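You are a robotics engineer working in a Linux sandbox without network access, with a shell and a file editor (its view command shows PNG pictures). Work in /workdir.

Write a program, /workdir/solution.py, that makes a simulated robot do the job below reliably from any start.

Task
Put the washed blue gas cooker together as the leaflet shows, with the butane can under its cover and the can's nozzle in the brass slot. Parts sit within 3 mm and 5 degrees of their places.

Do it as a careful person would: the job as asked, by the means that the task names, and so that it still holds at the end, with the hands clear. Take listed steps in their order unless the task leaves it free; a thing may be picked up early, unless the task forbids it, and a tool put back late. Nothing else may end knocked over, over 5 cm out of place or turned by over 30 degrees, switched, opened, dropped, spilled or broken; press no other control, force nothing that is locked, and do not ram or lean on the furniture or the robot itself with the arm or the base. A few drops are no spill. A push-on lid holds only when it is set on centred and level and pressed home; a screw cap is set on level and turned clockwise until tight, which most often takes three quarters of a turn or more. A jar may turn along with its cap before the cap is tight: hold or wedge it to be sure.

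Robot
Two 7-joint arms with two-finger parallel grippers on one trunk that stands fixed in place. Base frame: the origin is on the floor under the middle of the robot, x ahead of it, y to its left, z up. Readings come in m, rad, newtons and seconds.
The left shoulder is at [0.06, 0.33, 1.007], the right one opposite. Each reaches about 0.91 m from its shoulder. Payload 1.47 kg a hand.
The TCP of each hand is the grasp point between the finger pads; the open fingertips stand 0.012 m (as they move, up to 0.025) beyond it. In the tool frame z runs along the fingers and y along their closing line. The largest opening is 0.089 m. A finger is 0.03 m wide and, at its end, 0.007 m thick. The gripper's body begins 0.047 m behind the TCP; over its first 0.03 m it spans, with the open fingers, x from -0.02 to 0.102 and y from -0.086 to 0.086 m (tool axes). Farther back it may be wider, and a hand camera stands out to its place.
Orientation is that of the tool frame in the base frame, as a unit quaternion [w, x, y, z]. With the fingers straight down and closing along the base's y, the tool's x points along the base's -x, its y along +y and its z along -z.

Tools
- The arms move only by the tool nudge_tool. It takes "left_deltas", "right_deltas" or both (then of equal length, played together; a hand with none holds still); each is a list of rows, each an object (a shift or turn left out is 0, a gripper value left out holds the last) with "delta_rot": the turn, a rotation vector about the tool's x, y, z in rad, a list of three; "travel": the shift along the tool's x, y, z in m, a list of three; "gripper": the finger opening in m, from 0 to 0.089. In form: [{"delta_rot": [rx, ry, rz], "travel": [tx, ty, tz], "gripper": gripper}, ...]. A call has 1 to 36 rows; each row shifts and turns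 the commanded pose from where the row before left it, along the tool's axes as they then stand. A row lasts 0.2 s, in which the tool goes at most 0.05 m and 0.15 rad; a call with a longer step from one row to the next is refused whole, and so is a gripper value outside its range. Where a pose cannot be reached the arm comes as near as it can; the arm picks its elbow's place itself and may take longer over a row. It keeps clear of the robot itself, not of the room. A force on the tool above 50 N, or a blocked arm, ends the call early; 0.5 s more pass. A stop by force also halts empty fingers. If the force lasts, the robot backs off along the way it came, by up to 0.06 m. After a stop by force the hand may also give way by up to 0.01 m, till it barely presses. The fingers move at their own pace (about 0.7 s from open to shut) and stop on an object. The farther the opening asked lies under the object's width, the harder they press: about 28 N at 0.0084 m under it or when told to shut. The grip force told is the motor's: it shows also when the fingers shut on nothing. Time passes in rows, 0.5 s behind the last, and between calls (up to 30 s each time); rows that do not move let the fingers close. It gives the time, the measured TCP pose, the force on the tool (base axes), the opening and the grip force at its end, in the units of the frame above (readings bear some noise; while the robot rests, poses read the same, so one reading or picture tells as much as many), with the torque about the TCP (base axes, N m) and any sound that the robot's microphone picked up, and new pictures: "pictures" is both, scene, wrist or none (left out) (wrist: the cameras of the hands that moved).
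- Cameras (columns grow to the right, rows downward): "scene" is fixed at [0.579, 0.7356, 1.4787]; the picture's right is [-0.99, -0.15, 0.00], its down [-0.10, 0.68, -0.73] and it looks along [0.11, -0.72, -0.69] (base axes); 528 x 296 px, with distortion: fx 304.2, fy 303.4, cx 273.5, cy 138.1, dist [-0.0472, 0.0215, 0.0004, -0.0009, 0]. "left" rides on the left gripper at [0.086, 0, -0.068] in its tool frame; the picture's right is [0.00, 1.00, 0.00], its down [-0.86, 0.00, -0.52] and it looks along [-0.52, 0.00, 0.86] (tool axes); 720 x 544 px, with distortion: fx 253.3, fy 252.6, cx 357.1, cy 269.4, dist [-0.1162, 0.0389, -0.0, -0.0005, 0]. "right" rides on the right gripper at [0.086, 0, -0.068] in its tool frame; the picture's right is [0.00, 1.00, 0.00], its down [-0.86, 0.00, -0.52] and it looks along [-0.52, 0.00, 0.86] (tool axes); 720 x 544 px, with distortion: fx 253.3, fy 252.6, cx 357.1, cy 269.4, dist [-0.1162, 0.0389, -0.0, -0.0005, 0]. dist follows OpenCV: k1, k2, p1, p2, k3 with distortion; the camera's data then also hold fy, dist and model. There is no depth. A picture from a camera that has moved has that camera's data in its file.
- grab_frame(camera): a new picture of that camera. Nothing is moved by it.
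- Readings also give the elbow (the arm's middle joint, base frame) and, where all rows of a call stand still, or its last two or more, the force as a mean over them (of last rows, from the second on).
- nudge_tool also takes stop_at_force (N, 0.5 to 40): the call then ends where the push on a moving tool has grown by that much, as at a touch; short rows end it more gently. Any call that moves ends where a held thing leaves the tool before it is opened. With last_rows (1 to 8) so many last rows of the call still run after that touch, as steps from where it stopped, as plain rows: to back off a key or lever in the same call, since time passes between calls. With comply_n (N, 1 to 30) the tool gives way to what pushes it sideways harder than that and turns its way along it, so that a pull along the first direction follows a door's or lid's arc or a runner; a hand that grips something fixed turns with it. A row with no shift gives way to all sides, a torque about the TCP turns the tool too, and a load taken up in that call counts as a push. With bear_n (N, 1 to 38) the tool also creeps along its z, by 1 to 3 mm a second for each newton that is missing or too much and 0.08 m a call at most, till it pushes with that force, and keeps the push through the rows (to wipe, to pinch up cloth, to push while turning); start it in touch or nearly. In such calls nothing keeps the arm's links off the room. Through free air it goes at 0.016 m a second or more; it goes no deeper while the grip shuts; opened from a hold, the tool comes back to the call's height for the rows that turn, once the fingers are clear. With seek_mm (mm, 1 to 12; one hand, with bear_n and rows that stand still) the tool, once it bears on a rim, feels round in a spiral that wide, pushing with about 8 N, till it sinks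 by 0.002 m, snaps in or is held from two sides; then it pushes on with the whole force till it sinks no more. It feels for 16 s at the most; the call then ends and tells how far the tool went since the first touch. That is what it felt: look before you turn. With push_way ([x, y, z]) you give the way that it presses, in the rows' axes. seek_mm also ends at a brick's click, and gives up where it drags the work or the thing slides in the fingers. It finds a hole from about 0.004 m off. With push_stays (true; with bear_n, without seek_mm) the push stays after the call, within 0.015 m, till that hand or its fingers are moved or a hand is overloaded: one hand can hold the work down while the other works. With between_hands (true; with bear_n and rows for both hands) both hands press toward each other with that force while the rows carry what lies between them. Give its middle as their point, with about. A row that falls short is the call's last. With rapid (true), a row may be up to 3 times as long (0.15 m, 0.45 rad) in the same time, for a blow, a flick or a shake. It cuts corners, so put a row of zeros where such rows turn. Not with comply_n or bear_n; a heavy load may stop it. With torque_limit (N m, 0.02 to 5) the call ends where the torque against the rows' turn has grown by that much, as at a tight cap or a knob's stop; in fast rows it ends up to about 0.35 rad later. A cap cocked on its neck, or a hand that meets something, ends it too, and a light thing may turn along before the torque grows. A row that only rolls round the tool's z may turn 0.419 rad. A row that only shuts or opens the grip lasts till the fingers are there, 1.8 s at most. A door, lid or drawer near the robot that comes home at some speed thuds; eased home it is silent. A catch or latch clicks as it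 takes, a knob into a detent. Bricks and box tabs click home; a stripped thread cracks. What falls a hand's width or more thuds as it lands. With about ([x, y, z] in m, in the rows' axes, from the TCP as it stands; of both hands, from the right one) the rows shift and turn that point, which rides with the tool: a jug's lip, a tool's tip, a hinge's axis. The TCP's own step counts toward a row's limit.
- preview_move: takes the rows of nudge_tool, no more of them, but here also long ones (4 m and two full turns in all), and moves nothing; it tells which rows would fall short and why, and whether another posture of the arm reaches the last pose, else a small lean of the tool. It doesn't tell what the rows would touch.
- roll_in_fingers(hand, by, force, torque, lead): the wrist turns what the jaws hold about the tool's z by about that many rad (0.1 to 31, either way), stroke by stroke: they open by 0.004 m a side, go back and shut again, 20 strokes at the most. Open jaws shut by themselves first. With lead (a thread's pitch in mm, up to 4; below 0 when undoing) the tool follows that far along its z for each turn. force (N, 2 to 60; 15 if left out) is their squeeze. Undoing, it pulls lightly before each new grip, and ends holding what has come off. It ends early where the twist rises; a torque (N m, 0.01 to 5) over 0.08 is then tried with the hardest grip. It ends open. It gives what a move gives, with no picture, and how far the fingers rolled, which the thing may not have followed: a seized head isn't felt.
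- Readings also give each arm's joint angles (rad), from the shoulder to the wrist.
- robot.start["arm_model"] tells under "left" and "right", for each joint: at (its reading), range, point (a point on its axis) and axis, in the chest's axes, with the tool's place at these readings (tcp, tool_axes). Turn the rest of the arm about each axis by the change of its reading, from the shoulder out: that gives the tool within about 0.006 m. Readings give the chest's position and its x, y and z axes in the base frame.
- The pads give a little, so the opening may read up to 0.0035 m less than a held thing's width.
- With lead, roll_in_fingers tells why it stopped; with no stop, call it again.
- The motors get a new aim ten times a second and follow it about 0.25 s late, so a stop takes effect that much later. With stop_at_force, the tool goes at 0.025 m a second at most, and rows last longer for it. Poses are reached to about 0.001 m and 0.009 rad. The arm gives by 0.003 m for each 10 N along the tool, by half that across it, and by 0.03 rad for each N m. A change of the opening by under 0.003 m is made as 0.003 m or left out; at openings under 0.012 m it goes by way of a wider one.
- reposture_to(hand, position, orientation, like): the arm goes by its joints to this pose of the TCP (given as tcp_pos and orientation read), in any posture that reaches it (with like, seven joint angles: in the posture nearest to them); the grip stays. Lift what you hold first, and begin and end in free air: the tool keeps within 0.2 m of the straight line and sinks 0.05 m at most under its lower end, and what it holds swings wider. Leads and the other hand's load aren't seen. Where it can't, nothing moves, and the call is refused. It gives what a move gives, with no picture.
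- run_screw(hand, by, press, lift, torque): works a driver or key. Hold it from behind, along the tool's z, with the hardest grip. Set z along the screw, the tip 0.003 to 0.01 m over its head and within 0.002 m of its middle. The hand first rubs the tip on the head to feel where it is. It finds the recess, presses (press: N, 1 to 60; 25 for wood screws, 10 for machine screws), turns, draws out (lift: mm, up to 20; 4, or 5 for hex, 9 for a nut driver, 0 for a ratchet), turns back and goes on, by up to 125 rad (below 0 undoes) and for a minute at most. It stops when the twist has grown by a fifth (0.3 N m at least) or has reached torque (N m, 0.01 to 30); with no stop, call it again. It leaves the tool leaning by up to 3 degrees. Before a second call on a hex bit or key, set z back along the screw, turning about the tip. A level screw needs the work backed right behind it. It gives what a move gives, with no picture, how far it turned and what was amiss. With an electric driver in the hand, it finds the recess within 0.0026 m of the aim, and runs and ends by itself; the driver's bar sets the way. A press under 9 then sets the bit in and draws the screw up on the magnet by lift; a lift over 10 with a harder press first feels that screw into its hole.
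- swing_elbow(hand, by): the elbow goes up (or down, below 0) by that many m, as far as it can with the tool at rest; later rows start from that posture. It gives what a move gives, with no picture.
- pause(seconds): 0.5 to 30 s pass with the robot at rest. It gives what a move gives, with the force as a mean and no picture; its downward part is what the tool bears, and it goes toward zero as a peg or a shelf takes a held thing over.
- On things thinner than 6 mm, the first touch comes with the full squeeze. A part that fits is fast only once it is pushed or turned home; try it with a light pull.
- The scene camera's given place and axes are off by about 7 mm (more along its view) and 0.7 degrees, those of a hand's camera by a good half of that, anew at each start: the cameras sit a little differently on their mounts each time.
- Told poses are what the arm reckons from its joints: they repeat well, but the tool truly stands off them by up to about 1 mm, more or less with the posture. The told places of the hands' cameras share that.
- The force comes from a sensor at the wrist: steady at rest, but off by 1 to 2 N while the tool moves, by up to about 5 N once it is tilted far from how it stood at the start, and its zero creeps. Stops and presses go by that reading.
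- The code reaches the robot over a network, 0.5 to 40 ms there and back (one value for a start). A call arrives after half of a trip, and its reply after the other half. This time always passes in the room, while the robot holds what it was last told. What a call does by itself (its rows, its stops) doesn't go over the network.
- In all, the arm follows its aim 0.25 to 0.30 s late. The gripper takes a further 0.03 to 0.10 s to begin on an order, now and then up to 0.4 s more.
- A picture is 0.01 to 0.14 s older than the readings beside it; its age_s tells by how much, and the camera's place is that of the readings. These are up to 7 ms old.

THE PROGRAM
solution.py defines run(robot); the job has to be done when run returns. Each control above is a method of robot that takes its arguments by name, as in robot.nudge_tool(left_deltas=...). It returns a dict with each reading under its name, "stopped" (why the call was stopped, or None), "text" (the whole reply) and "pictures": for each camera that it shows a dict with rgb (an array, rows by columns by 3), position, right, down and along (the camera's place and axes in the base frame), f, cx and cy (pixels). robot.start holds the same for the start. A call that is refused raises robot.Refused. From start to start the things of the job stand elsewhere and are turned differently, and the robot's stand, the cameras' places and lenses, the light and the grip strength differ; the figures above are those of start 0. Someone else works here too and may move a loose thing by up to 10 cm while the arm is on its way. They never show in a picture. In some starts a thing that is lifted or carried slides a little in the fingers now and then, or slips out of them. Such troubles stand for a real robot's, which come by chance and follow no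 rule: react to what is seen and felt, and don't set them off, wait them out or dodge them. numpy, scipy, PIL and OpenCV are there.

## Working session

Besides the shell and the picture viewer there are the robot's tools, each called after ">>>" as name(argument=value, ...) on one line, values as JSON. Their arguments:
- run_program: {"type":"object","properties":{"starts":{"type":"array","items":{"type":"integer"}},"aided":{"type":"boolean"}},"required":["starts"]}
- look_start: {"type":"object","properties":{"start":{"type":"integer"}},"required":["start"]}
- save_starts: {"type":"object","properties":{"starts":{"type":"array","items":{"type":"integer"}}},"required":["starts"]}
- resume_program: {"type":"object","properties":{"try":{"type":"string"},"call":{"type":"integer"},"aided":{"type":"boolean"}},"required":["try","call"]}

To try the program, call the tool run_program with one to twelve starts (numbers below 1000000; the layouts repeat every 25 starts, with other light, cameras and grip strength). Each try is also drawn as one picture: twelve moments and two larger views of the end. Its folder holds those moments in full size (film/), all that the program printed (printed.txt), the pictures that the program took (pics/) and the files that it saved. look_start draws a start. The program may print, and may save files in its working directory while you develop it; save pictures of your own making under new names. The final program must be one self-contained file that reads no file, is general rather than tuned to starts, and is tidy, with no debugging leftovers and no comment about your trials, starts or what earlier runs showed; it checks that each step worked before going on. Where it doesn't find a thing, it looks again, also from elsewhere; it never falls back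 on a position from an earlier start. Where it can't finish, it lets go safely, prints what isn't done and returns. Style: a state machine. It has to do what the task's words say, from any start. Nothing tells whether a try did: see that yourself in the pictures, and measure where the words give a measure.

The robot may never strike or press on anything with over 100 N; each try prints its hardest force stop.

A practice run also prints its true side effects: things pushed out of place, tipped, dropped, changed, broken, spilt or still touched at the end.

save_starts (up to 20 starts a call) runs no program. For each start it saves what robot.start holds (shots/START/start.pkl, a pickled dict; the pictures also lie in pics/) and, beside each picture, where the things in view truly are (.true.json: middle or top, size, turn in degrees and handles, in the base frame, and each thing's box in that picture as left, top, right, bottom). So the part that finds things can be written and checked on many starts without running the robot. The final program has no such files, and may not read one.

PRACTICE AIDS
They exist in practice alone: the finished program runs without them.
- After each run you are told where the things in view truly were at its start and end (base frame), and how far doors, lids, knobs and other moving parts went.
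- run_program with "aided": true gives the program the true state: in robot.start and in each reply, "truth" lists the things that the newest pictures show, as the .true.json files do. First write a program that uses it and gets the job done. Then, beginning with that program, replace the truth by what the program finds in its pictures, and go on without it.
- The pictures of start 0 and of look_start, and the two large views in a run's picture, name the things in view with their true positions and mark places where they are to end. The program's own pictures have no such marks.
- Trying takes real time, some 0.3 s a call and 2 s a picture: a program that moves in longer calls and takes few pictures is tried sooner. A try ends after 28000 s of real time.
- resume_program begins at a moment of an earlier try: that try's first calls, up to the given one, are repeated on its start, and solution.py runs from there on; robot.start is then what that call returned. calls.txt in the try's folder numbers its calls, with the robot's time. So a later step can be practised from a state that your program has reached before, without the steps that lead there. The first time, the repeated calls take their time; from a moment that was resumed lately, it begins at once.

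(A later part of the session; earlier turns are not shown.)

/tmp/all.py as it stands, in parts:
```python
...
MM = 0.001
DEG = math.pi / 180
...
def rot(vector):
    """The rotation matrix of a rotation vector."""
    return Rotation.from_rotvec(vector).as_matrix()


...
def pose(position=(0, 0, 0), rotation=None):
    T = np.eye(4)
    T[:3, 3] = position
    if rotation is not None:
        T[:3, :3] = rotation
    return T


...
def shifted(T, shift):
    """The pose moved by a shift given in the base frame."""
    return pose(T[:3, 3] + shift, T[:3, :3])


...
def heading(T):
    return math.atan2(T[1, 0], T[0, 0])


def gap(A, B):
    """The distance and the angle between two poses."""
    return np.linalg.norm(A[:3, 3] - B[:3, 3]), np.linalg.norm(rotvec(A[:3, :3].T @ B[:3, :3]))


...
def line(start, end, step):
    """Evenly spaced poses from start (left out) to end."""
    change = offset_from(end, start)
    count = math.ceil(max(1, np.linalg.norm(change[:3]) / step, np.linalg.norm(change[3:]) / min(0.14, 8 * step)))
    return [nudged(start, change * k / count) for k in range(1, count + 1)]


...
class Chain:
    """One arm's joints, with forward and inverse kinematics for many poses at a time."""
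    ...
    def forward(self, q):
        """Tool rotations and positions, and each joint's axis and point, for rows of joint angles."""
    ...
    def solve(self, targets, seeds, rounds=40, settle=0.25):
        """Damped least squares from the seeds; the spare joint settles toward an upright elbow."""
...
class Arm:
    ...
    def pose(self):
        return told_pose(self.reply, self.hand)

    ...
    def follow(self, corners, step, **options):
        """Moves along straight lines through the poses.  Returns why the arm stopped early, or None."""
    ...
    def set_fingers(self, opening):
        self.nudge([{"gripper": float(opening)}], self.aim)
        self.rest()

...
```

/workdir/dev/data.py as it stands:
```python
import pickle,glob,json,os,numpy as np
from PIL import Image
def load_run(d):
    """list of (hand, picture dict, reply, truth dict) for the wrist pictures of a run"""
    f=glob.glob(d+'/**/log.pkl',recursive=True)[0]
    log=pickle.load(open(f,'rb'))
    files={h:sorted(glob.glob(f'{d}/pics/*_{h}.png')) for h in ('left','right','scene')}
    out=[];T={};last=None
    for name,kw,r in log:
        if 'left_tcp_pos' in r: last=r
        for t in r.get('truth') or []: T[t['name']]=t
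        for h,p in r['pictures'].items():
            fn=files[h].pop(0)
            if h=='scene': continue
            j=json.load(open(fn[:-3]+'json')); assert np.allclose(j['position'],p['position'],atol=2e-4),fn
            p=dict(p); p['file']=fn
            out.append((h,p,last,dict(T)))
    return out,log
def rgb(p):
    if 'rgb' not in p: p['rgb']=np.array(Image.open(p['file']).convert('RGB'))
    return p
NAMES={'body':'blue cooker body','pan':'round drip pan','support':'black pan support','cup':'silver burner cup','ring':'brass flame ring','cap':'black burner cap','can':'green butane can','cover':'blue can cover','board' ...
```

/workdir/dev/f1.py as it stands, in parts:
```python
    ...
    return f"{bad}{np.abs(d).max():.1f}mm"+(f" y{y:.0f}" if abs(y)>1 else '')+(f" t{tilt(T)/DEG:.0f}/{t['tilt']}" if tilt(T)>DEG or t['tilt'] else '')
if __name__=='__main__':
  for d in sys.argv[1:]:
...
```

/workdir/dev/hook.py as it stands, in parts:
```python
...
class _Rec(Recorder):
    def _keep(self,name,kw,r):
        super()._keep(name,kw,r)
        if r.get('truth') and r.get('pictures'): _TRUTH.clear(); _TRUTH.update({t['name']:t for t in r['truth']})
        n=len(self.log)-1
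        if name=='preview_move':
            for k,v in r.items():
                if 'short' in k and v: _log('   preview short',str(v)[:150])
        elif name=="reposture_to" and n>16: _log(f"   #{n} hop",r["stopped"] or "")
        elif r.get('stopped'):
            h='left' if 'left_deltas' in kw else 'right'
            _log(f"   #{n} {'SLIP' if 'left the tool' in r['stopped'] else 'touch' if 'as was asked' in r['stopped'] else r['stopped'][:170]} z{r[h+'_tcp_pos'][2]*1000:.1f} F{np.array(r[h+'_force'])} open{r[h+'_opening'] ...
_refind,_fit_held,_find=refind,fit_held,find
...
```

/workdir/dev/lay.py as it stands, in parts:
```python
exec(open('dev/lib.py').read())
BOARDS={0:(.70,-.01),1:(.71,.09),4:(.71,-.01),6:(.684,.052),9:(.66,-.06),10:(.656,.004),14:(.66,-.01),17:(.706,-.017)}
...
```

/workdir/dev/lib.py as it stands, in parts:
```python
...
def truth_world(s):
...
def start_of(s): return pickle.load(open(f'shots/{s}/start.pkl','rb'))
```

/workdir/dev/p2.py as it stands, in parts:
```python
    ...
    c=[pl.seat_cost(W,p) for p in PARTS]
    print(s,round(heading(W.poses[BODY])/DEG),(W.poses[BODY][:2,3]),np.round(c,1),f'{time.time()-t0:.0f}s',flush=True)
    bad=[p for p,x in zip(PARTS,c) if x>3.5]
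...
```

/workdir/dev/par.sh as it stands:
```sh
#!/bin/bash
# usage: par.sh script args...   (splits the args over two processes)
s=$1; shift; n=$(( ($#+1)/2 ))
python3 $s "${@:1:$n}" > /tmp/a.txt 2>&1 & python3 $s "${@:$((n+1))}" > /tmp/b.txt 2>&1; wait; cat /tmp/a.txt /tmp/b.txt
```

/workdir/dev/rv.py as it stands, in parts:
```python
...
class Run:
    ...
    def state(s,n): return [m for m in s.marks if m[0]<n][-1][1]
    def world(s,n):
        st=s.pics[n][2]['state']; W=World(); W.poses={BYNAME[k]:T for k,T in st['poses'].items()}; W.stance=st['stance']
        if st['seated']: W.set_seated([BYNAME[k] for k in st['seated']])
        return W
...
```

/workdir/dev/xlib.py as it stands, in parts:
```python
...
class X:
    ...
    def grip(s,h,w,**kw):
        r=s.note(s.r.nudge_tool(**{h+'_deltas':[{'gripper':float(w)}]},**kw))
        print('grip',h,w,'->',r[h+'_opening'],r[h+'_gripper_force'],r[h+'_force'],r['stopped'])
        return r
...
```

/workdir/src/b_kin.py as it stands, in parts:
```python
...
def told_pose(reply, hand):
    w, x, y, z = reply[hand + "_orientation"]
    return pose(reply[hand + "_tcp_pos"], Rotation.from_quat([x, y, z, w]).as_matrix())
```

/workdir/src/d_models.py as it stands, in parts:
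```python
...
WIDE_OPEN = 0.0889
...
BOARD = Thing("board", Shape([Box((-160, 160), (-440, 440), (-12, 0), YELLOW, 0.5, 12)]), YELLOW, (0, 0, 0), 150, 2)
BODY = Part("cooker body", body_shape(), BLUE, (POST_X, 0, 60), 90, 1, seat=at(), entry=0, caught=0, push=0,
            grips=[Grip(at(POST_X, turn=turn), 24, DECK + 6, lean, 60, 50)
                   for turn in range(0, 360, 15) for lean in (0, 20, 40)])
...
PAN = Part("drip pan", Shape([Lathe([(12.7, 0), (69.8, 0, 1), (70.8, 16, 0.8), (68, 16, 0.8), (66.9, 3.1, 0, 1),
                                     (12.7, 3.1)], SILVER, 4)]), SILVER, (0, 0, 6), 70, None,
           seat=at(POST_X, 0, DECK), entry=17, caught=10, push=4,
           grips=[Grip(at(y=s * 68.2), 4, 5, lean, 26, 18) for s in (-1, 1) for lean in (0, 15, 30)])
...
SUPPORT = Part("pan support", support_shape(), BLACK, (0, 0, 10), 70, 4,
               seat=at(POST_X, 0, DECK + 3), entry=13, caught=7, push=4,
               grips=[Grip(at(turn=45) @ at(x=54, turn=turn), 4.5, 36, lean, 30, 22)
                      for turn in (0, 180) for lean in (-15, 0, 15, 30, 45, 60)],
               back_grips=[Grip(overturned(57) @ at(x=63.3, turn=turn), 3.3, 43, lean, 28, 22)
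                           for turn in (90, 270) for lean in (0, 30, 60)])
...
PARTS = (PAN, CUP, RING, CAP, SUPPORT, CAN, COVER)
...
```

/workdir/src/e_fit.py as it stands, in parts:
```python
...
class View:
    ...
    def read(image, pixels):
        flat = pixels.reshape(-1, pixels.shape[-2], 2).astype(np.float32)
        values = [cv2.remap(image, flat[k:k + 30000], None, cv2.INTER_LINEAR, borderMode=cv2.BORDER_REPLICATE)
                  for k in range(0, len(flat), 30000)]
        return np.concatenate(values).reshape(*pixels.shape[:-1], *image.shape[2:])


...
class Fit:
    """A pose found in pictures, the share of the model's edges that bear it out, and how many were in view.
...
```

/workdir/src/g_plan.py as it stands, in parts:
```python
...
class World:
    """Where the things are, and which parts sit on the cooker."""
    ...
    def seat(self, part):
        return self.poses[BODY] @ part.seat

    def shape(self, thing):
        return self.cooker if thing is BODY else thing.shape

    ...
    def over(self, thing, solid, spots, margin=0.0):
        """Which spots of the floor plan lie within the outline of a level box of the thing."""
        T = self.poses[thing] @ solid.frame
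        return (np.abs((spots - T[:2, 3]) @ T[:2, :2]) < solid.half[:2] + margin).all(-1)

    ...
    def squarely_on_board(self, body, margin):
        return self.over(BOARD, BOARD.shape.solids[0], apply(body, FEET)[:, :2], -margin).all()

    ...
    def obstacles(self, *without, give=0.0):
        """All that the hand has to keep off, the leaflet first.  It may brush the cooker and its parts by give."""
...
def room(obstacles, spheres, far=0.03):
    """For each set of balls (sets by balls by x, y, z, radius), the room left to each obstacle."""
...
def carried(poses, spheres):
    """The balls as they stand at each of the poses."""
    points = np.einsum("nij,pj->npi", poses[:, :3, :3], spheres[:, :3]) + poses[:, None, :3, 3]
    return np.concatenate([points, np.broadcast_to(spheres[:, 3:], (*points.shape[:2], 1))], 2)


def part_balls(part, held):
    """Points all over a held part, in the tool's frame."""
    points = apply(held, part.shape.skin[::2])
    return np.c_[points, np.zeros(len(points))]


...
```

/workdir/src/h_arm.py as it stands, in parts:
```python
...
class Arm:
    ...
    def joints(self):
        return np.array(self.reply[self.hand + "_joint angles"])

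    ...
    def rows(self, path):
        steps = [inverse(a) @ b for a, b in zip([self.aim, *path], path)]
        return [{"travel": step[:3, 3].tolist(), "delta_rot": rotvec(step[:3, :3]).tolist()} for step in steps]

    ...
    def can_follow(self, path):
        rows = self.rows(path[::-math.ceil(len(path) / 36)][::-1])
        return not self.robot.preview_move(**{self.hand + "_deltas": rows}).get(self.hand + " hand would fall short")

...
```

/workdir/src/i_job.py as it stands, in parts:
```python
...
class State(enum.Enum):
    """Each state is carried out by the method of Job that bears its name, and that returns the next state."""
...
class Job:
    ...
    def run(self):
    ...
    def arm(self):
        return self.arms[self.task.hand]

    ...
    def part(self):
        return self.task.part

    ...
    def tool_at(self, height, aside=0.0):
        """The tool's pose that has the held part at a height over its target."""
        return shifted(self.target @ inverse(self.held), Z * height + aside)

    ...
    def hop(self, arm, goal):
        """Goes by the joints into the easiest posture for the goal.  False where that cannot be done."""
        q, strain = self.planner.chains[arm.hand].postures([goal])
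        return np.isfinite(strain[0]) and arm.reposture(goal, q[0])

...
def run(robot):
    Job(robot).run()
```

```bash
cd /workdir && cat > dev/mock.py <<'E'
"""Runs the state machine on made-up layouts with a kinematic robot and perfect sight."""
exec(open('dev/lib.py').read())
BOARDS={0:(.70,-.01),1:(.71,.09),4:(.71,-.01),6:(.684,.052),9:(.66,-.06),10:(.656,.004),14:(.66,-.01),17:(.706,-.017)}
REL=[]
for s in range(25):
    W=truth_world(s); b=np.array([*BOARDS.get(s,W.poses[BOARD][:2,3]),0])
    REL.append({p:shifted(W.poses[p],-b) for p in PARTS if p in W.poses})
def layout(seed):
    r=np.random.default_rng(seed)
    while True:
        W=World(); b=np.array([r.choice([.56,.61,.66,.71,.71]),r.choice([-.11,-.06,-.01,.04,.09]),0])
        W.poses[BOARD]=pose(b+Z*0.752)
        if r.random()<0.2: W.poses[BODY]=pose(b+Z*0.752,rot(Z*-90*DEG))
        else:
            for _ in range(200):
                T=pose(b+[r.uniform(-.08,.03),r.uniform(-.04,.04),0.752],rot(Z*(r.choice([0,90,180,270])+r.normal()*14)*DEG))
                if W.squarely_on_board(T,0): break
            W.poses[BODY]=T
        W.stance=W.poses[BODY]; ok=True
        for p in PARTS:
            for _ in range(60):
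                T=shifted(REL[r.integers(25)][p],b)
                if abs(T[2,2])>0.999: T=shifted(T,[*r.normal(size=2)*(0.004 if p in(PAN,SUPPORT) else 0.01),0])
                obs=[o for o in W.obstacles(p) if o.worry][1:]
                if room(obs,carried(T[None],part_balls(p,np.eye(4)))).min()>0.012 and (abs(T[2,2])<0.999 or W.over(BOARD,BOARD.shape.solids[0],T[:2,3],-0.02)): break
            else: ok=False; break
            W.poses[p]=T
        if ok: return W
class Mock:
    class Refused(Exception): pass
    def __init__(s,start):
        s.start=dict(start); s.ch={h:Chain(start,h) for h in('left','right')}; s.calls=0; s.notes=[]
        s.q={h:np.array(start[h+'_joint angles']) for h in s.ch}; s.open={h:WIDE_OPEN for h in s.ch}; s.aim={h:s.fk(h) for h in s.ch}
    def fk(s,h):
        R,p,_,_=s.ch[h].forward(s.q[h][None]); return pose(p[0],R[0])
    def reply(s,stopped=None):
        s.calls+=1; d={'stopped':stopped}
        for h in s.ch:
            T=s.fk(h); x,y,z,w=Rotation.from_matrix(T[:3,:3]).as_quat()
            d.update({h+'_tcp_pos':T[:3,3].tolist(),h+'_orientation':[w,x,y,z],h+'_joint angles':s.q[h].tolist(),h+'_opening':s.open[h],h+'_force':[0,0,0]})
        return d
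    def play(s,h,rows):
        T,q,short=s.aim[h],s.q[h],False
        for row in rows:
            step=pose(row.get('travel',[0,0,0]),rot(np.array(row.get('delta_rot',[0,0,0.]))))
            if max(gap(step,np.eye(4)))==0: continue
            for U in line(T,T@step,0.04):
                qq,ok=s.ch[h].solve([U],q,rounds=10,settle=0.03); q=qq[0]; short|=not ok[0]
            T=T@step
        return T,q,short
    def nudge_tool(s,**kw):
        h='left' if 'left_deltas' in kw else 'right'; rows=kw[h+'_deltas']
        T,s.q[h],short=s.play(h,rows)
        for row in rows: s.open[h]=row.get('gripper',s.open[h])
        s.aim[h]=T if gap(T,s.fk(h))[0]<2.5*MM else s.fk(h)
        if gap(T,s.fk(h))[0]>2.5*MM: s.notes.append(f'short{gap(T,s.fk(h))[0]*1000:.0f}')
        return s.reply()
    def preview_move(s,**kw):
        h='left' if 'left_deltas' in kw else 'right'
        return {h+' hand would fall short':s.play(h,kw[h+'_deltas'])[2]}
    def reposture_to(s,hand,position,orientation,like):
        s.q[hand]=np.array(like); s.aim[hand]=s.fk(hand); return s.reply()
class MockJob(Job):
    def __init__(s,robot,W): super().__init__(robot); s.true=W; s.log=[]
    def survey(s):
        for a in s.arms.values(): s.hop(a,a.parking)
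        s.world=s.true; return State.PLAN
    def look(s,arm): return None
    def verify(s,th,views,spans=0): return Fit(s.world.poses[th],1,200,False)
    def track(s,th,views):
        if not views: s.log.append('noview')
        return 0.0
    def cooker_in_doubt(s,v): return False
    def refresh(s,*a,**k): return False
    def seating_error(s,part,views): return Fit(s.world.poses.get(part,s.world.seat(part)),1,200,False),0
    def close_on(s,arm,grip): arm.set_fingers(grip.width); return True
    def lower(s,aside):
        s.arm.follow([s.tool_at(0,aside)],0.01); return (s.arm.pose-s.tool_at(0))[2,3]
    def note(s,th,fit):
        if fit is None and th in s.world.poses: s.last=th,s.world.poses[th]
        return super().note(th,fit)
    def search(s):
        th,T=s.last; s.log.append('SEARCH '+th.name); s.searches[th]=0; s.note(th,Fit(T,1,200,False)); return State.PLAN
    def carry_out(s,state):
        t=s.task
        if state is State.APPROACH and (t.spot is not None or t.hand_over or t.cost>3.5): s.log.append(f"{t.part.name.split()[-1]}{'>spot' if t.spot is not None else ''}{'>hand' if t.hand_over else ''}:{t.hand[0]}{t.cost:.1f}")
        if state in(State.PUT_ASIDE,State.GIVE_UP,State.HAND_OVER): s.log.append(state.name)
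        try: return super().carry_out(state)
        except Setback as e: s.log.append(f'[{state.name} {s.task.part.name}: {e}]'); raise
        except Exception:
            import traceback; traceback.print_exc(); raise
import builtins
def print(*a,**k): pass
def trial(seed):
    W=layout(seed); rb=Mock(start_of(seed%25)); j=MockJob(rb,W); t0=time.time(); B=W.poses[BODY]; b=W.poses[BOARD][:2,3]; j.run()
    builtins.print(seed,'OK' if len(j.world.seated)==7 and 'GIVE_UP' not in j.log else 'FAIL',f'board{b} body{B[:2,3]} {heading(B)/DEG:.0f}',f'{time.time()-t0:.0f}s',' '.join(j.log+rb.notes)[:400],flush=True)
    return j
if __name__=='__main__':
    for seed in map(int,sys.argv[1:]): trial(seed)
E
time dev/par.sh dev/mock.py 0 1 2 3 4 5 6 7
```

```text
0 OK board[0.71 0.04] body[0.697 0.058] -100 17s 
1 OK board[ 0.66 -0.01] body[ 0.671 -0.017] 95 18s 
2 OK board[ 0.71 -0.06] body[ 0.72  -0.093] 106 14s 
3 OK board[ 0.71 -0.11] body[ 0.718 -0.103] -3 27s body>spot:r0.0
4 OK board[0.71 0.09] body[0.737 0.056] 90 15s 
5 OK board[0.71 0.09] body[0.687 0.073] -88 18s 
6 OK board[ 0.66 -0.01] body[ 0.621 -0.02 ] 88 20s 
7 OK board[0.71 0.04] body[0.715 0.018] -14 16s 
real	1m17.482s
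user	2m25.262s
sys	0m0.408s
```

```bash
cd /workdir && time dev/par.sh dev/mock.py $(seq 8 207) > /tmp/mock1.txt; grep -c " OK " /tmp/mock1.txt; grep -v "s $" /tmp/mock1.txt | cut -c1-260
```

```text
Still running in the background as job /tmp/bash_jobs.1000/da2b029405fb (pid 8901).
```

```bash
cat /tmp/a.txt /tmp/b.txt | wc -l; cat /tmp/a.txt /tmp/b.txt | grep -v "s $" | cut -c1-300
```

```text
985
13 OK board[0.71 0.09] body[0.719 0.071] 5 29s body>spot:l0.0 can>spot:r2.6
14 OK board[ 0.61 -0.11] body[ 0.631 -0.119] -111 27s [APPROACH silver cup: there is no clear way]
28 OK board[0.71 0.09] body[0.714 0.053] 13 22s can>spot:l3.3
36 FAIL board[ 0.61 -0.11] body[ 0.628 -0.118] -88 22s ring:l3.9 [APPROACH brass ring: there is no clear way] ring:l5.4 [APPROACH brass ring: there is no clear way] ring:l6.9 [APPROACH brass ring: there is no clear way] ring:l8.4 [APPROACH brass ring: there is no clear way] ring:l9.9 [APPROACH brass
43 OK board[0.66 0.04] body[0.66 0.04] -90 24s [CARRY silver cup: there is no clear way]
53 FAIL board[ 0.71 -0.11] body[ 0.666 -0.075] 97 81s [CARRY brass ring: there is no clear way] [CARRY brass ring: there is no clear way] [CARRY brass ring: there is no clear way] [CARRY brass ring: there is no clear way] PUT_ASIDE [CARRY brass ring: there is no clear way] [CARRY brass ring: there i
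61 FAIL board[ 0.66 -0.06] body[ 0.654 -0.043] -16 32s [APPROACH black cap: there is no clear way] [APPROACH black cap: there is no clear way] [APPROACH black cap: there is no clear way] [APPROACH black cap: there is no clear way] cap:l4.1 [APPROACH black cap: there is no clear way] cap:l4.7 [APPROA
62 OK board[0.66 0.04] body[0.666 0.023] -4 25s body>spot:l0.0
66 FAIL board[0.71 0.09] body[0.73  0.113] 88 25s [APPROACH butane can: there is no clear way] [APPROACH butane can: there is no clear way] can:l3.7 [APPROACH butane can: there is no clear way] can:l5.2 [APPROACH butane can: there is no clear way] can:l6.7 [APPROACH butane can: there is no clear way
78 OK board[ 0.71 -0.01] body[0.687 0.017] -5 25s body>spot:l0.0 can:r4.3
84 OK board[0.71 0.04] body[0.712 0.071] 73 17s cover:r3.9
Traceback (most recent call last):
  File "/workdir/dev/mock.py", line 88, in carry_out
    try: return super().carry_out(state)
                ~~~~~~~~~~~~~~~~~^^^^^^^
  File "src/i_job.py", line 55, in carry_out
    return getattr(self, state.name.lower())()
           ~~~~~~~~~~~~~~~~~~~~~~~~~~~~~~~~~^^
  File "src/i_job.py", line 406, in hand_over
    fit = fit_pose(part.shape, T, [self.look(taker)], [(hand, giver.pose)], slack=SNUG)
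  File "src/e_fit.py", line 244, in fit_pose
    traces = [t for t in (Trace(view, shape, T, others) for view in views) if len(t.points) > 5]
                         ^^^^^^^^^^^^^^^^^^^^^^^^^^^^^^^^^^^^^^^^^^^^^^^^^
  File "src/e_fit.py", line 244, in <genexpr>
    traces = [t for t in (Trace(view, shape, T, others) for view in views) if len(t.points) > 5]
                          ~~~~~^^^^^^^^^^^^^^^^^^^^^^^^
  File "src/e_fit.py", line 155, in __init__
    eye = view.camera[:3, 3]
          ^^^^^^^^^^^
AttributeError: 'NoneType' object has no attribute 'camera'
Traceback (most recent call last):
  File "/workdir/dev/mock.py", line 88, in carry_out
    try: return super().carry_out(state)
                ~~~~~~~~~~~~~~~~~^^^^^^^
  File "src/i_job.py", line 55, in carry_out
    return getattr(self, state.name.lower())()
           ~~~~~~~~~~~~~~~~~~~~~~~~~~~~~~~~~^^
  File "src/i_job.py", line 406, in hand_over
    fit = fit_pose(part.shape, T, [self.look(taker)], [(hand, giver.pose)], slack=SNUG)
  File "src/e_fit.py", line 244, in fit_pose
    traces = [t for t in (Trace(view, shape, T, others) for view in views) if len(t.points) > 5]
                         ^^^^^^^^^^^^^^^^^^^^^^^^^^^^^^^^^^^^^^^^^^^^^^^^^
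  File "src/e_fit.py", line 244, in <genexpr>
    traces = [t for t in (Trace(view, shape, T, others) for view in views) if len(t.points) > 5]
                          ~~~~~^^^^^^^^^^^^^^^^^^^^^^^^
  File "src/e_fit.py", line 155, in __init__
    eye = view.camera[:3, 3]
          ^^^^^^^^^^^
AttributeError: 'NoneType' object has no attribute 'camera'
Traceback (most recent call last):
  File "/workdir/dev/mock.py", line 88, in carry_out
    try: return super().carry_out(state)
                ~~~~~~~~~~~~~~~~~^^^^^^^
  File "src/i_job.py", line 55, in carry_out
    return getattr(self, state.name.lower())()
           ~~~~~~~~~~~~~~~~~~~~~~~~~~~~~~~~~^^
  File "src/i_job.py", line 406, in hand_over
    fit = fit_pose(part.shape, T, [self.look(taker)], [(hand, giver.pose)], slack=SNUG)
  File "src/e_fit.py", line 244, in fit_pose
    traces = [t for t in (Trace(view, shape, T, others) for view in views) if len(t.points) > 5]
                         ^^^^^^^^^^^^^^^^^^^^^^^^^^^^^^^^^^^^^^^^^^^^^^^^^
  File "src/e_fit.py", line 244, in <genexpr>
    traces = [t for t in (Trace(view, shape, T, others) for view in views) if len(t.points) > 5]
                          ~~~~~^^^^^^^^^^^^^^^^^^^^^^^^
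  File "src/e_fit.py", line 155, in __init__
    eye = view.camera[:3, 3]
          ^^^^^^^^^^^
AttributeError: 'NoneType' object has no attribute 'camera'
Traceback (most recent call last):
  File "/workdir/dev/mock.py", line 88, in carry_out
    try: return super().carry_out(state)
                ~~~~~~~~~~~~~~~~~^^^^^^^
  File "src/i_job.py", line 55, in carry_out
    return getattr(self, state.name.lower())()
           ~~~~~~~~~~~~~~~~~~~~~~~~~~~~~~~~~^^
  File "src/i_job.py", line 406, in hand_over
    fit = fit_pose(part.shape, T, [self.look(taker)], [(hand, giver.pose)], slack=SNUG)
  File "src/e_fit.py", line 244, in fit_pose
    traces = [t for t in (Trace(view, shape, T, others) for view in views) if len(t.points) > 5]
                         ^^^^^^^^^^^^^^^^^^^^^^^^^^^^^^^^^^^^^^^^^^^^^^^^^
  File "src/e_fit.py", line 244, in <genexpr>
    traces = [t for t in (Trace(view, shape, T, others) for view in views) if len(t.points) > 5]
                          ~~~~~^^^^^^^^^^^^^^^^^^^^^^^^
  File "src/e_fit.py", line 155, in __init__
    eye = view.camera[:3, 3]
          ^^^^^^^^^^^
AttributeError: 'NoneType' object has no attribute 'camera'
Traceback (most recent call last):
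  File "/workdir/dev/mock.py", line 88, in carry_out
    try: return super().carry_out(state)
                ~~~~~~~~~~~~~~~~~^^^^^^^
  File "src/i_job.py", line 55, in carry_out
    return getattr(self, state.name.lower())()
           ~~~~~~~~~~~~~~~~~~~~~~~~~~~~~~~~~^^
  File "src/i_job.py", line 406, in hand_over
    fit = fit_pose(part.shape, T, [self.look(taker)], [(hand, giver.pose)], slack=SNUG)
  File "src/e_fit.py", line 244, in fit_pose
    traces = [t for t in (Trace(view, shape, T, others) for view in views) if len(t.points) > 5]
                         ^^^^^^^^^^^^^^^^^^^^^^^^^^^^^^^^^^^^^^^^^^^^^^^^^
  File "src/e_fit.py", line 244, in <genexpr>
    traces = [t for t in (Trace(view, shape, T, others) for view in views) if len(t.points) > 5]
                          ~~~~~^^^^^^^^^^^^^^^^^^^^^^^^
  File "src/e_fit.py", line 155, in __init__
    eye = view.camera[:3, 3]
          ^^^^^^^^^^^
AttributeError: 'NoneType' object has no attribute 'camera'
Traceback (most recent call last):
  File "/workdir/dev/mock.py", line 88, in carry_out
    try: return super().carry_out(state)
                ~~~~~~~~~~~~~~~~~^^^^^^^
  File "src/i_job.py", line 55, in carry_out
    return getattr(self, state.name.lower())()
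           ~~~~~~~~~~~~~~~~~~~~~~~~~~~~~~~~~^^
  File "src/i_job.py", line 406, in hand_over
    fit = fit_pose(part.shape, T, [self.look(taker)], [(hand, giver.pose)], slack=SNUG)
  File "src/e_fit.py", line 244, in fit_pose
    traces = [t for t in (Trace(view, shape, T, others) for view in views) if len(t.points) > 5]
                         ^^^^^^^^^^^^^^^^^^^^^^^^^^^^^^^^^^^^^^^^^^^^^^^^^
  File "src/e_fit.py", line 244, in <genexpr>
    traces = [t for t in (Trace(view, shape, T, others) for view in views) if len(t.points) > 5]
                          ~~~~~^^^^^^^^^^^^^^^^^^^^^^^^
  File "src/e_fit.py", line 155, in __init__
    eye = view.camera[:3, 3]
          ^^^^^^^^^^^
AttributeError: 'NoneType' object has no attribute 'camera'
Traceback (most recent call last):
  File "/workdir/dev/mock.py", line 88, in carry_out
    try: return super().carry_out(state)
                ~~~~~~~~~~~~~~~~~^^^^^^^
  File "src/i_job.py", line 55, in carry_out
    return getattr(self, state.name.lower())()
           ~~~~~~~~~~~~~~~~~~~~~~~~~~~~~~~~~^^
  File "src/i_job.py", line 406, in hand_over
    fit = fit_pose(part.shape, T, [self.look(taker)], [(hand, giver.pose)], slack=SNUG)
  File "src/e_fit.py", line 244, in fit_pose
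    traces = [t for t in (Trace(view, shape, T, others) for view in views) if len(t.points) > 5]
                         ^^^^^^^^^^^^^^^^^^^^^^^^^^^^^^^^^^^^^^^^^^^^^^^^^
  File "src/e_fit.py", line 244, in <genexpr>
    traces = [t for t in (Trace(view, shape, T, others) for view in views) if len(t.points) > 5]
                          ~~~~~^^^^^^^^^^^^^^^^^^^^^^^^
  File "src/e_fit.py", line 155, in __init__
    eye = view.camera[:3, 3]
          ^^^^^^^^^^^
AttributeError: 'NoneType' object has no attribute 'camera'
Traceback (most recent call last):
  File "/workdir/dev/mock.py", line 88, in carry_out
    try: return super().carry_out(state)
                ~~~~~~~~~~~~~~~~~^^^^^^^
  File "src/i_job.py", line 55, in carry_out
    return getattr(self, state.name.lower())()
           ~~~~~~~~~~~~~~~~~~~~~~~~~~~~~~~~~^^
  File "src/i_job.py", line 406, in hand_over
    fit = fit_pose(part.shape, T, [self.look(taker)], [(hand, giver.pose)], slack=SNUG)
  File "src/e_fit.py", line 244, in fit_pose
    traces = [t for t in (Trace(view, shape, T, others) for view in views) if len(t.points) > 5]
                         ^^^^^^^^^^^^^^^^^^^^^^^^^^^^^^^^^^^^^^^^^^^^^^^^^
  File "src/e_fit.py", line 244, in <genexpr>
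    traces = [t for t in (Trace(view, shape, T, others) for view in views) if len(t.points) > 5]
                          ~~~~~^^^^^^^^^^^^^^^^^^^^^^^^
  File "src/e_fit.py", line 155, in __init__
    eye = view.camera[:3, 3]
          ^^^^^^^^^^^
AttributeError: 'NoneType' object has no attribute 'camera'
Traceback (most recent call last):
  File "/workdir/dev/mock.py", line 88, in carry_out
    try: return super().carry_out(state)
                ~~~~~~~~~~~~~~~~~^^^^^^^
  File "src/i_job.py", line 55, in carry_out
    return getattr(self, state.name.lower())()
           ~~~~~~~~~~~~~~~~~~~~~~~~~~~~~~~~~^^
  File "src/i_job.py", line 406, in hand_over
    fit = fit_pose(part.shape, T, [self.look(taker)], [(hand, giver.pose)], slack=SNUG)
  File "src/e_fit.py", line 244, in fit_pose
    traces = [t for t in (Trace(view, shape, T, others) for view in views) if len(t.points) > 5]
                         ^^^^^^^^^^^^^^^^^^^^^^^^^^^^^^^^^^^^^^^^^^^^^^^^^
  File "src/e_fit.py", line 244, in <genexpr>
    traces = [t for t in (Trace(view, shape, T, others) for view in views) if len(t.points) > 5]
                          ~~~~~^^^^^^^^^^^^^^^^^^^^^^^^
  File "src/e_fit.py", line 155, in __init__
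    eye = view.camera[:3, 3]
          ^^^^^^^^^^^
AttributeError: 'NoneType' object has no attribute 'camera'
Traceback (most recent call last):
  File "/workdir/dev/mock.py", line 88, in carry_out
    try: return super().carry_out(state)
                ~~~~~~~~~~~~~~~~~^^^^^^^
  File "src/i_job.py", line 55, in carry_out
    return getattr(self, state.name.lower())()
           ~~~~~~~~~~~~~~~~~~~~~~~~~~~~~~~~~^^
  File "src/i_job.py", line 406, in hand_over
    fit = fit_pose(part.shape, T, [self.look(taker)], [(hand, giver.pose)], slack=SNUG)
  File "src/e_fit.py", line 244, in fit_pose
    traces = [t for t in (Trace(view, shape, T, others) for view in views) if len(t.points) > 5]
                         ^^^^^^^^^^^^^^^^^^^^^^^^^^^^^^^^^^^^^^^^^^^^^^^^^
  File "src/e_fit.py", line 244, in <genexpr>
    traces = [t for t in (Trace(view, shape, T, others) for view in views) if len(t.points) > 5]
                          ~~~~~^^^^^^^^^^^^^^^^^^^^^^^^
  File "src/e_fit.py", line 155, in __init__
    eye = view.camera[:3, 3]
          ^^^^^^^^^^^
AttributeError: 'NoneType' object has no attribute 'camera'
Traceback (most recent call last):
  File "/workdir/dev/mock.py", line 88, in carry_out
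    try: return super().carry_out(state)
                ~~~~~~~~~~~~~~~~~^^^^^^^
  File "src/i_job.py", line 55, in carry_out
    return getattr(self, state.name.lower())()
           ~~~~~~~~~~~~~~~~~~~~~~~~~~~~~~~~~^^
  File "src/i_job.py", line 406, in hand_over
    fit = fit_pose(part.shape, T, [self.look(taker)], [(hand, giver.pose)], slack=SNUG)
  File "src/e_fit.py", line 244, in fit_pose
    traces = [t for t in (Trace(view, shape, T, others) for view in views) if len(t.points) > 5]
                         ^^^^^^^^^^^^^^^^^^^^^^^^^^^^^^^^^^^^^^^^^^^^^^^^^
  File "src/e_fit.py", line 244, in <genexpr>
    traces = [t for t in (Trace(view, shape, T, others) for view in views) if len(t.points) > 5]
                          ~~~~~^^^^^^^^^^^^^^^^^^^^^^^^
  File "src/e_fit.py", line 155, in __init__
    eye = view.camera[:3, 3]
          ^^^^^^^^^^^
AttributeError: 'NoneType' object has no attribute 'camera'
Traceback (most recent call last):
  File "/workdir/dev/mock.py", line 88, in carry_out
    try: return super().carry_out(state)
                ~~~~~~~~~~~~~~~~~^^^^^^^
  File "src/i_job.py", line 55, in carry_out
    return getattr(self, state.name.lower())()
           ~~~~~~~~~~~~~~~~~~~~~~~~~~~~~~~~~^^
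  File "src/i_job.py", line 406, in hand_over
    fit = fit_pose(part.shape, T, [self.look(taker)], [(hand, giver.pose)], slack=SNUG)
  File "src/e_fit.py", line 244, in fit_pose
    traces = [t for t in (Trace(view, shape, T, others) for view in views) if len(t.points) > 5]
                         ^^^^^^^^^^^^^^^^^^^^^^^^^^^^^^^^^^^^^^^^^^^^^^^^^
  File "src/e_fit.py", line 244, in <genexpr>
    traces = [t for t in (Trace(view, shape, T, others) for view in views) if len(t.points) > 5]
                          ~~~~~^^^^^^^^^^^^^^^^^^^^^^^^
  File "src/e_fit.py", line 155, in __init__
    eye = view.camera[:3, 3]
          ^^^^^^^^^^^
AttributeError: 'NoneType' object has no attribute 'camera'
Traceback (most recent call last):
  File "/workdir/dev/mock.py", line 88, in carry_out
    try: return super().carry_out(state)
                ~~~~~~~~~~~~~~~~~^^^^^^^
  File "src/i_job.py", line 55, in carry_out
    return getattr(self, state.name.lower())()
           ~~~~~~~~~~~~~~~~~~~~~~~~~~~~~~~~~^^
  File "src/i_job.py", line 406, in hand_over
    fit = fit_pose(part.shape, T, [self.look(taker)], [(hand, giver.pose)], slack=SNUG)
  File "src/e_fit.py", line 244, in fit_pose
    traces = [t for t in (Trace(view, shape, T, others) for view in views) if len(t.points) > 5]
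                         ^^^^^^^^^^^^^^^^^^^^^^^^^^^^^^^^^^^^^^^^^^^^^^^^^
  File "src/e_fit.py", line 244, in <genexpr>
    traces = [t for t in (Trace(view, shape, T, others) for view in views) if len(t.points) > 5]
                          ~~~~~^^^^^^^^^^^^^^^^^^^^^^^^
  File "src/e_fit.py", line 155, in __init__
    eye = view.camera[:3, 3]
          ^^^^^^^^^^^
AttributeError: 'NoneType' object has no attribute 'camera'
Traceback (most recent call last):
  File "/workdir/dev/mock.py", line 88, in carry_out
< truncated lines 263-568 >
...^^^^^^^
  File "src/i_job.py", line 55, in carry_out
    return getattr(self, state.name.lower())()
           ~~~~~~~~~~~~~~~~~~~~~~~~~~~~~~~~~^^
  File "src/i_job.py", line 406, in hand_over
    fit = fit_pose(part.shape, T, [self.look(taker)], [(hand, giver.pose)], slack=SNUG)
  File "src/e_fit.py", line 244, in fit_pose
    traces = [t for t in (Trace(view, shape, T, others) for view in views) if len(t.points) > 5]
                         ^^^^^^^^^^^^^^^^^^^^^^^^^^^^^^^^^^^^^^^^^^^^^^^^^
  File "src/e_fit.py", line 244, in <genexpr>
    traces = [t for t in (Trace(view, shape, T, others) for view in views) if len(t.points) > 5]
                          ~~~~~^^^^^^^^^^^^^^^^^^^^^^^^
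  File "src/e_fit.py", line 155, in __init__
    eye = view.camera[:3, 3]
          ^^^^^^^^^^^
AttributeError: 'NoneType' object has no attribute 'camera'
Traceback (most recent call last):
  File "/workdir/dev/mock.py", line 88, in carry_out
    try: return super().carry_out(state)
                ~~~~~~~~~~~~~~~~~^^^^^^^
  File "src/i_job.py", line 55, in carry_out
    return getattr(self, state.name.lower())()
           ~~~~~~~~~~~~~~~~~~~~~~~~~~~~~~~~~^^
  File "src/i_job.py", line 406, in hand_over
    fit = fit_pose(part.shape, T, [self.look(taker)], [(hand, giver.pose)], slack=SNUG)
  File "src/e_fit.py", line 244, in fit_pose
    traces = [t for t in (Trace(view, shape, T, others) for view in views) if len(t.points) > 5]
                         ^^^^^^^^^^^^^^^^^^^^^^^^^^^^^^^^^^^^^^^^^^^^^^^^^
  File "src/e_fit.py", line 244, in <genexpr>
    traces = [t for t in (Trace(view, shape, T, others) for view in views) if len(t.points) > 5]
                          ~~~~~^^^^^^^^^^^^^^^^^^^^^^^^
  File "src/e_fit.py", line 155, in __init__
    eye = view.camera[:3, 3]
          ^^^^^^^^^^^
AttributeError: 'NoneType' object has no attribute 'camera'
Traceback (most recent call last):
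  File "/workdir/dev/mock.py", line 88, in carry_out
    try: return super().carry_out(state)
                ~~~~~~~~~~~~~~~~~^^^^^^^
  File "src/i_job.py", line 55, in carry_out
    return getattr(self, state.name.lower())()
           ~~~~~~~~~~~~~~~~~~~~~~~~~~~~~~~~~^^
  File "src/i_job.py", line 406, in hand_over
    fit = fit_pose(part.shape, T, [self.look(taker)], [(hand, giver.pose)], slack=SNUG)
  File "src/e_fit.py", line 244, in fit_pose
    traces = [t for t in (Trace(view, shape, T, others) for view in views) if len(t.points) > 5]
                         ^^^^^^^^^^^^^^^^^^^^^^^^^^^^^^^^^^^^^^^^^^^^^^^^^
  File "src/e_fit.py", line 244, in <genexpr>
    traces = [t for t in (Trace(view, shape, T, others) for view in views) if len(t.points) > 5]
                          ~~~~~^^^^^^^^^^^^^^^^^^^^^^^^
  File "src/e_fit.py", line 155, in __init__
    eye = view.camera[:3, 3]
          ^^^^^^^^^^^
AttributeError: 'NoneType' object has no attribute 'camera'
Traceback (most recent call last):
  File "/workdir/dev/mock.py", line 88, in carry_out
    try: return super().carry_out(state)
                ~~~~~~~~~~~~~~~~~^^^^^^^
  File "src/i_job.py", line 55, in carry_out
    return getattr(self, state.name.lower())()
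           ~~~~~~~~~~~~~~~~~~~~~~~~~~~~~~~~~^^
  File "src/i_job.py", line 406, in hand_over
    fit = fit_pose(part.shape, T, [self.look(taker)], [(hand, giver.pose)], slack=SNUG)
  File "src/e_fit.py", line 244, in fit_pose
    traces = [t for t in (Trace(view, shape, T, others) for view in views) if len(t.points) > 5]
                         ^^^^^^^^^^^^^^^^^^^^^^^^^^^^^^^^^^^^^^^^^^^^^^^^^
  File "src/e_fit.py", line 244, in <genexpr>
    traces = [t for t in (Trace(view, shape, T, others) for view in views) if len(t.points) > 5]
                          ~~~~~^^^^^^^^^^^^^^^^^^^^^^^^
  File "src/e_fit.py", line 155, in __init__
    eye = view.camera[:3, 3]
          ^^^^^^^^^^^
AttributeError: 'NoneType' object has no attribute 'camera'
Traceback (most recent call last):
  File "/workdir/dev/mock.py", line 88, in carry_out
    try: return super().carry_out(state)
                ~~~~~~~~~~~~~~~~~^^^^^^^
  File "src/i_job.py", line 55, in carry_out
    return getattr(self, state.name.lower())()
           ~~~~~~~~~~~~~~~~~~~~~~~~~~~~~~~~~^^
  File "src/i_job.py", line 406, in hand_over
    fit = fit_pose(part.shape, T, [self.look(taker)], [(hand, giver.pose)], slack=SNUG)
  File "src/e_fit.py", line 244, in fit_pose
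    traces = [t for t in (Trace(view, shape, T, others) for view in views) if len(t.points) > 5]
                         ^^^^^^^^^^^^^^^^^^^^^^^^^^^^^^^^^^^^^^^^^^^^^^^^^
  File "src/e_fit.py", line 244, in <genexpr>
    traces = [t for t in (Trace(view, shape, T, others) for view in views) if len(t.points) > 5]
                          ~~~~~^^^^^^^^^^^^^^^^^^^^^^^^
  File "src/e_fit.py", line 155, in __init__
    eye = view.camera[:3, 3]
          ^^^^^^^^^^^
AttributeError: 'NoneType' object has no attribute 'camera'
Traceback (most recent call last):
  File "/workdir/dev/mock.py", line 88, in carry_out
    try: return super().carry_out(state)
                ~~~~~~~~~~~~~~~~~^^^^^^^
  File "src/i_job.py", line 55, in carry_out
    return getattr(self, state.name.lower())()
           ~~~~~~~~~~~~~~~~~~~~~~~~~~~~~~~~~^^
  File "src/i_job.py", line 406, in hand_over
    fit = fit_pose(part.shape, T, [self.look(taker)], [(hand, giver.pose)], slack=SNUG)
  File "src/e_fit.py", line 244, in fit_pose
    traces = [t for t in (Trace(view, shape, T, others) for view in views) if len(t.points) > 5]
                         ^^^^^^^^^^^^^^^^^^^^^^^^^^^^^^^^^^^^^^^^^^^^^^^^^
  File "src/e_fit.py", line 244, in <genexpr>
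    traces = [t for t in (Trace(view, shape, T, others) for view in views) if len(t.points) > 5]
                          ~~~~~^^^^^^^^^^^^^^^^^^^^^^^^
  File "src/e_fit.py", line 155, in __init__
    eye = view.camera[:3, 3]
          ^^^^^^^^^^^
AttributeError: 'NoneType' object has no attribute 'camera'
Traceback (most recent call last):
  File "/workdir/dev/mock.py", line 88, in carry_out
    try: return super().carry_out(state)
                ~~~~~~~~~~~~~~~~~^^^^^^^
  File "src/i_job.py", line 55, in carry_out
    return getattr(self, state.name.lower())()
           ~~~~~~~~~~~~~~~~~~~~~~~~~~~~~~~~~^^
  File "src/i_job.py", line 406, in hand_over
    fit = fit_pose(part.shape, T, [self.look(taker)], [(hand, giver.pose)], slack=SNUG)
  File "src/e_fit.py", line 244, in fit_pose
    traces = [t for t in (Trace(view, shape, T, others) for view in views) if len(t.points) > 5]
                         ^^^^^^^^^^^^^^^^^^^^^^^^^^^^^^^^^^^^^^^^^^^^^^^^^
  File "src/e_fit.py", line 244, in <genexpr>
    traces = [t for t in (Trace(view, shape, T, others) for view in views) if len(t.points) > 5]
                          ~~~~~^^^^^^^^^^^^^^^^^^^^^^^^
  File "src/e_fit.py", line 155, in __init__
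    eye = view.camera[:3, 3]
          ^^^^^^^^^^^
AttributeError: 'NoneType' object has no attribute 'camera'
Traceback (most recent call last):
  File "/workdir/dev/mock.py", line 88, in carry_out
    try: return super().carry_out(state)
                ~~~~~~~~~~~~~~~~~^^^^^^^
  File "src/i_job.py", line 55, in carry_out
    return getattr(self, state.name.lower())()
           ~~~~~~~~~~~~~~~~~~~~~~~~~~~~~~~~~^^
  File "src/i_job.py", line 406, in hand_over
    fit = fit_pose(part.shape, T, [self.look(taker)], [(hand, giver.pose)], slack=SNUG)
  File "src/e_fit.py", line 244, in fit_pose
    traces = [t for t in (Trace(view, shape, T, others) for view in views) if len(t.points) > 5]
                         ^^^^^^^^^^^^^^^^^^^^^^^^^^^^^^^^^^^^^^^^^^^^^^^^^
  File "src/e_fit.py", line 244, in <genexpr>
    traces = [t for t in (Trace(view, shape, T, others) for view in views) if len(t.points) > 5]
                          ~~~~~^^^^^^^^^^^^^^^^^^^^^^^^
  File "src/e_fit.py", line 155, in __init__
    eye = view.camera[:3, 3]
          ^^^^^^^^^^^
AttributeError: 'NoneType' object has no attribute 'camera'
Traceback (most recent call last):
  File "/workdir/dev/mock.py", line 88, in carry_out
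    try: return super().carry_out(state)
                ~~~~~~~~~~~~~~~~~^^^^^^^
  File "src/i_job.py", line 55, in carry_out
    return getattr(self, state.name.lower())()
           ~~~~~~~~~~~~~~~~~~~~~~~~~~~~~~~~~^^
  File "src/i_job.py", line 406, in hand_over
    fit = fit_pose(part.shape, T, [self.look(taker)], [(hand, giver.pose)], slack=SNUG)
  File "src/e_fit.py", line 244, in fit_pose
    traces = [t for t in (Trace(view, shape, T, others) for view in views) if len(t.points) > 5]
                         ^^^^^^^^^^^^^^^^^^^^^^^^^^^^^^^^^^^^^^^^^^^^^^^^^
  File "src/e_fit.py", line 244, in <genexpr>
    traces = [t for t in (Trace(view, shape, T, others) for view in views) if len(t.points) > 5]
                          ~~~~~^^^^^^^^^^^^^^^^^^^^^^^^
  File "src/e_fit.py", line 155, in __init__
    eye = view.camera[:3, 3]
          ^^^^^^^^^^^
AttributeError: 'NoneType' object has no attribute 'camera'
Traceback (most recent call last):
  File "/workdir/dev/mock.py", line 88, in carry_out
    try: return super().carry_out(state)
                ~~~~~~~~~~~~~~~~~^^^^^^^
  File "src/i_job.py", line 55, in carry_out
    return getattr(self, state.name.lower())()
           ~~~~~~~~~~~~~~~~~~~~~~~~~~~~~~~~~^^
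  File "src/i_job.py", line 406, in hand_over
    fit = fit_pose(part.shape, T, [self.look(taker)], [(hand, giver.pose)], slack=SNUG)
  File "src/e_fit.py", line 244, in fit_pose
    traces = [t for t in (Trace(view, shape, T, others) for view in views) if len(t.points) > 5]
                         ^^^^^^^^^^^^^^^^^^^^^^^^^^^^^^^^^^^^^^^^^^^^^^^^^
  File "src/e_fit.py", line 244, in <genexpr>
    traces = [t for t in (Trace(view, shape, T, others) for view in views) if len(t.points) > 5]
                          ~~~~~^^^^^^^^^^^^^^^^^^^^^^^^
  File "src/e_fit.py", line 155, in __init__
    eye = view.camera[:3, 3]
          ^^^^^^^^^^^
AttributeError: 'NoneType' object has no attribute 'camera'
Traceback (most recent call last):
  File "/workdir/dev/mock.py", line 88, in carry_out
    try: return super().carry_out(state)
                ~~~~~~~~~~~~~~~~~^^^^^^^
  File "src/i_job.py", line 55, in carry_out
    return getattr(self, state.name.lower())()
           ~~~~~~~~~~~~~~~~~~~~~~~~~~~~~~~~~^^
  File "src/i_job.py", line 406, in hand_over
    fit = fit_pose(part.shape, T, [self.look(taker)], [(hand, giver.pose)], slack=SNUG)
  File "src/e_fit.py", line 244, in fit_pose
    traces = [t for t in (Trace(view, shape, T, others) for view in views) if len(t.points) > 5]
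                         ^^^^^^^^^^^^^^^^^^^^^^^^^^^^^^^^^^^^^^^^^^^^^^^^^
  File "src/e_fit.py", line 244, in <genexpr>
    traces = [t for t in (Trace(view, shape, T, others) for view in views) if len(t.points) > 5]
                          ~~~~~^^^^^^^^^^^^^^^^^^^^^^^^
  File "src/e_fit.py", line 155, in __init__
    eye = view.camera[:3, 3]
          ^^^^^^^^^^^
AttributeError: 'NoneType' object has no attribute 'camera'
Traceback (most recent call last):
  File "/workdir/dev/mock.py", line 88, in carry_out
    try: return super().carry_out(state)
                ~~~~~~~~~~~~~~~~~^^^^^^^
  File "src/i_job.py", line 55, in carry_out
    return getattr(self, state.name.lower())()
           ~~~~~~~~~~~~~~~~~~~~~~~~~~~~~~~~~^^
  File "src/i_job.py", line 406, in hand_over
    fit = fit_pose(part.shape, T, [self.look(taker)], [(hand, giver.pose)], slack=SNUG)
  File "src/e_fit.py", line 244, in fit_pose
    traces = [t for t in (Trace(view, shape, T, others) for view in views) if len(t.points) > 5]
                         ^^^^^^^^^^^^^^^^^^^^^^^^^^^^^^^^^^^^^^^^^^^^^^^^^
  File "src/e_fit.py", line 244, in <genexpr>
    traces = [t for t in (Trace(view, shape, T, others) for view in views) if len(t.points) > 5]
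                          ~~~~~^^^^^^^^^^^^^^^^^^^^^^^^
  File "src/e_fit.py", line 155, in __init__
    eye = view.camera[:3, 3]
          ^^^^^^^^^^^
AttributeError: 'NoneType' object has no attribute 'camera'
Traceback (most recent call last):
  File "/workdir/dev/mock.py", line 88, in carry_out
    try: return super().carry_out(state)
                ~~~~~~~~~~~~~~~~~^^^^^^^
  File "src/i_job.py", line 55, in carry_out
    return getattr(self, state.name.lower())()
           ~~~~~~~~~~~~~~~~~~~~~~~~~~~~~~~~~^^
  File "src/i_job.py", line 406, in hand_over
    fit = fit_pose(part.shape, T, [self.look(taker)], [(hand, giver.pose)], slack=SNUG)
  File "src/e_fit.py", line 244, in fit_pose
    traces = [t for t in (Trace(view, shape, T, others) for view in views) if len(t.points) > 5]
                         ^^^^^^^^^^^^^^^^^^^^^^^^^^^^^^^^^^^^^^^^^^^^^^^^^
  File "src/e_fit.py", line 244, in <genexpr>
    traces = [t for t in (Trace(view, shape, T, others) for view in views) if len(t.points) > 5]
                          ~~~~~^^^^^^^^^^^^^^^^^^^^^^^^
  File "src/e_fit.py", line 155, in __init__
    eye = view.camera[:3, 3]
          ^^^^^^^^^^^
AttributeError: 'NoneType' object has no attribute 'camera'
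Traceback (most recent call last):
  File "/workdir/dev/mock.py", line 88, in carry_out
    try: return super().carry_out(state)
                ~~~~~~~~~~~~~~~~~^^^^^^^
  File "src/i_job.py", line 55, in carry_out
    return getattr(self, state.name.lower())()
           ~~~~~~~~~~~~~~~~~~~~~~~~~~~~~~~~~^^
  File "src/i_job.py", line 406, in hand_over
    fit = fit_pose(part.shape, T, [self.look(taker)], [(hand, giver.pose)], slack=SNUG)
  File "src/e_fit.py", line 244, in fit_pose
    traces = [t for t in (Trace(view, shape, T, others) for view in views) if len(t.points) > 5]
                         ^^^^^^^^^^^^^^^^^^^^^^^^^^^^^^^^^^^^^^^^^^^^^^^^^
  File "src/e_fit.py", line 244, in <genexpr>
    traces = [t for t in (Trace(view, shape, T, others) for view in views) if len(t.points) > 5]
                          ~~~~~^^^^^^^^^^^^^^^^^^^^^^^^
  File "src/e_fit.py", line 155, in __init__
    eye = view.camera[:3, 3]
          ^^^^^^^^^^^
AttributeError: 'NoneType' object has no attribute 'camera'
109 OK board[ 0.66 -0.01] body[ 0.663 -0.023] 5 24s can>spot:l3.4
110 OK board[0.66 0.09] body[0.658 0.09 ] -0 19s can:r5.1
111 OK board[ 0.66 -0.11] body[ 0.66 -0.11] -90 23s [APPROACH black cap: there is no clear way] [APPROACH black cap: there is no clear way] [APPROACH black cap: there is no clear way] [APPROACH black cap: there is no clear way]
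115 OK board[0.71 0.04] body[0.69  0.066] -13 22s body>spot:l0.0
116 OK board[ 0.61 -0.11] body[ 0.635 -0.074] 18 26s can>spot:l1.0
127 OK board[ 0.66 -0.11] body[ 0.686 -0.085] 86 21s can>spot:r1.7
149 OK board[0.71 0.09] body[0.676 0.091] 6 21s can>spot:r1.7
173 OK board[ 0.71 -0.11] body[ 0.717 -0.132] 93 18s can>spot:r2.2
176 OK board[0.61 0.09] body[0.61 0.09] -90 22s [APPROACH butane can: there is no clear way]
178 OK board[0.66 0.04] body[0.66 0.04] -90 27s [APPROACH silver cup: there is no clear way] [APPROACH black cap: there is no clear way]
```

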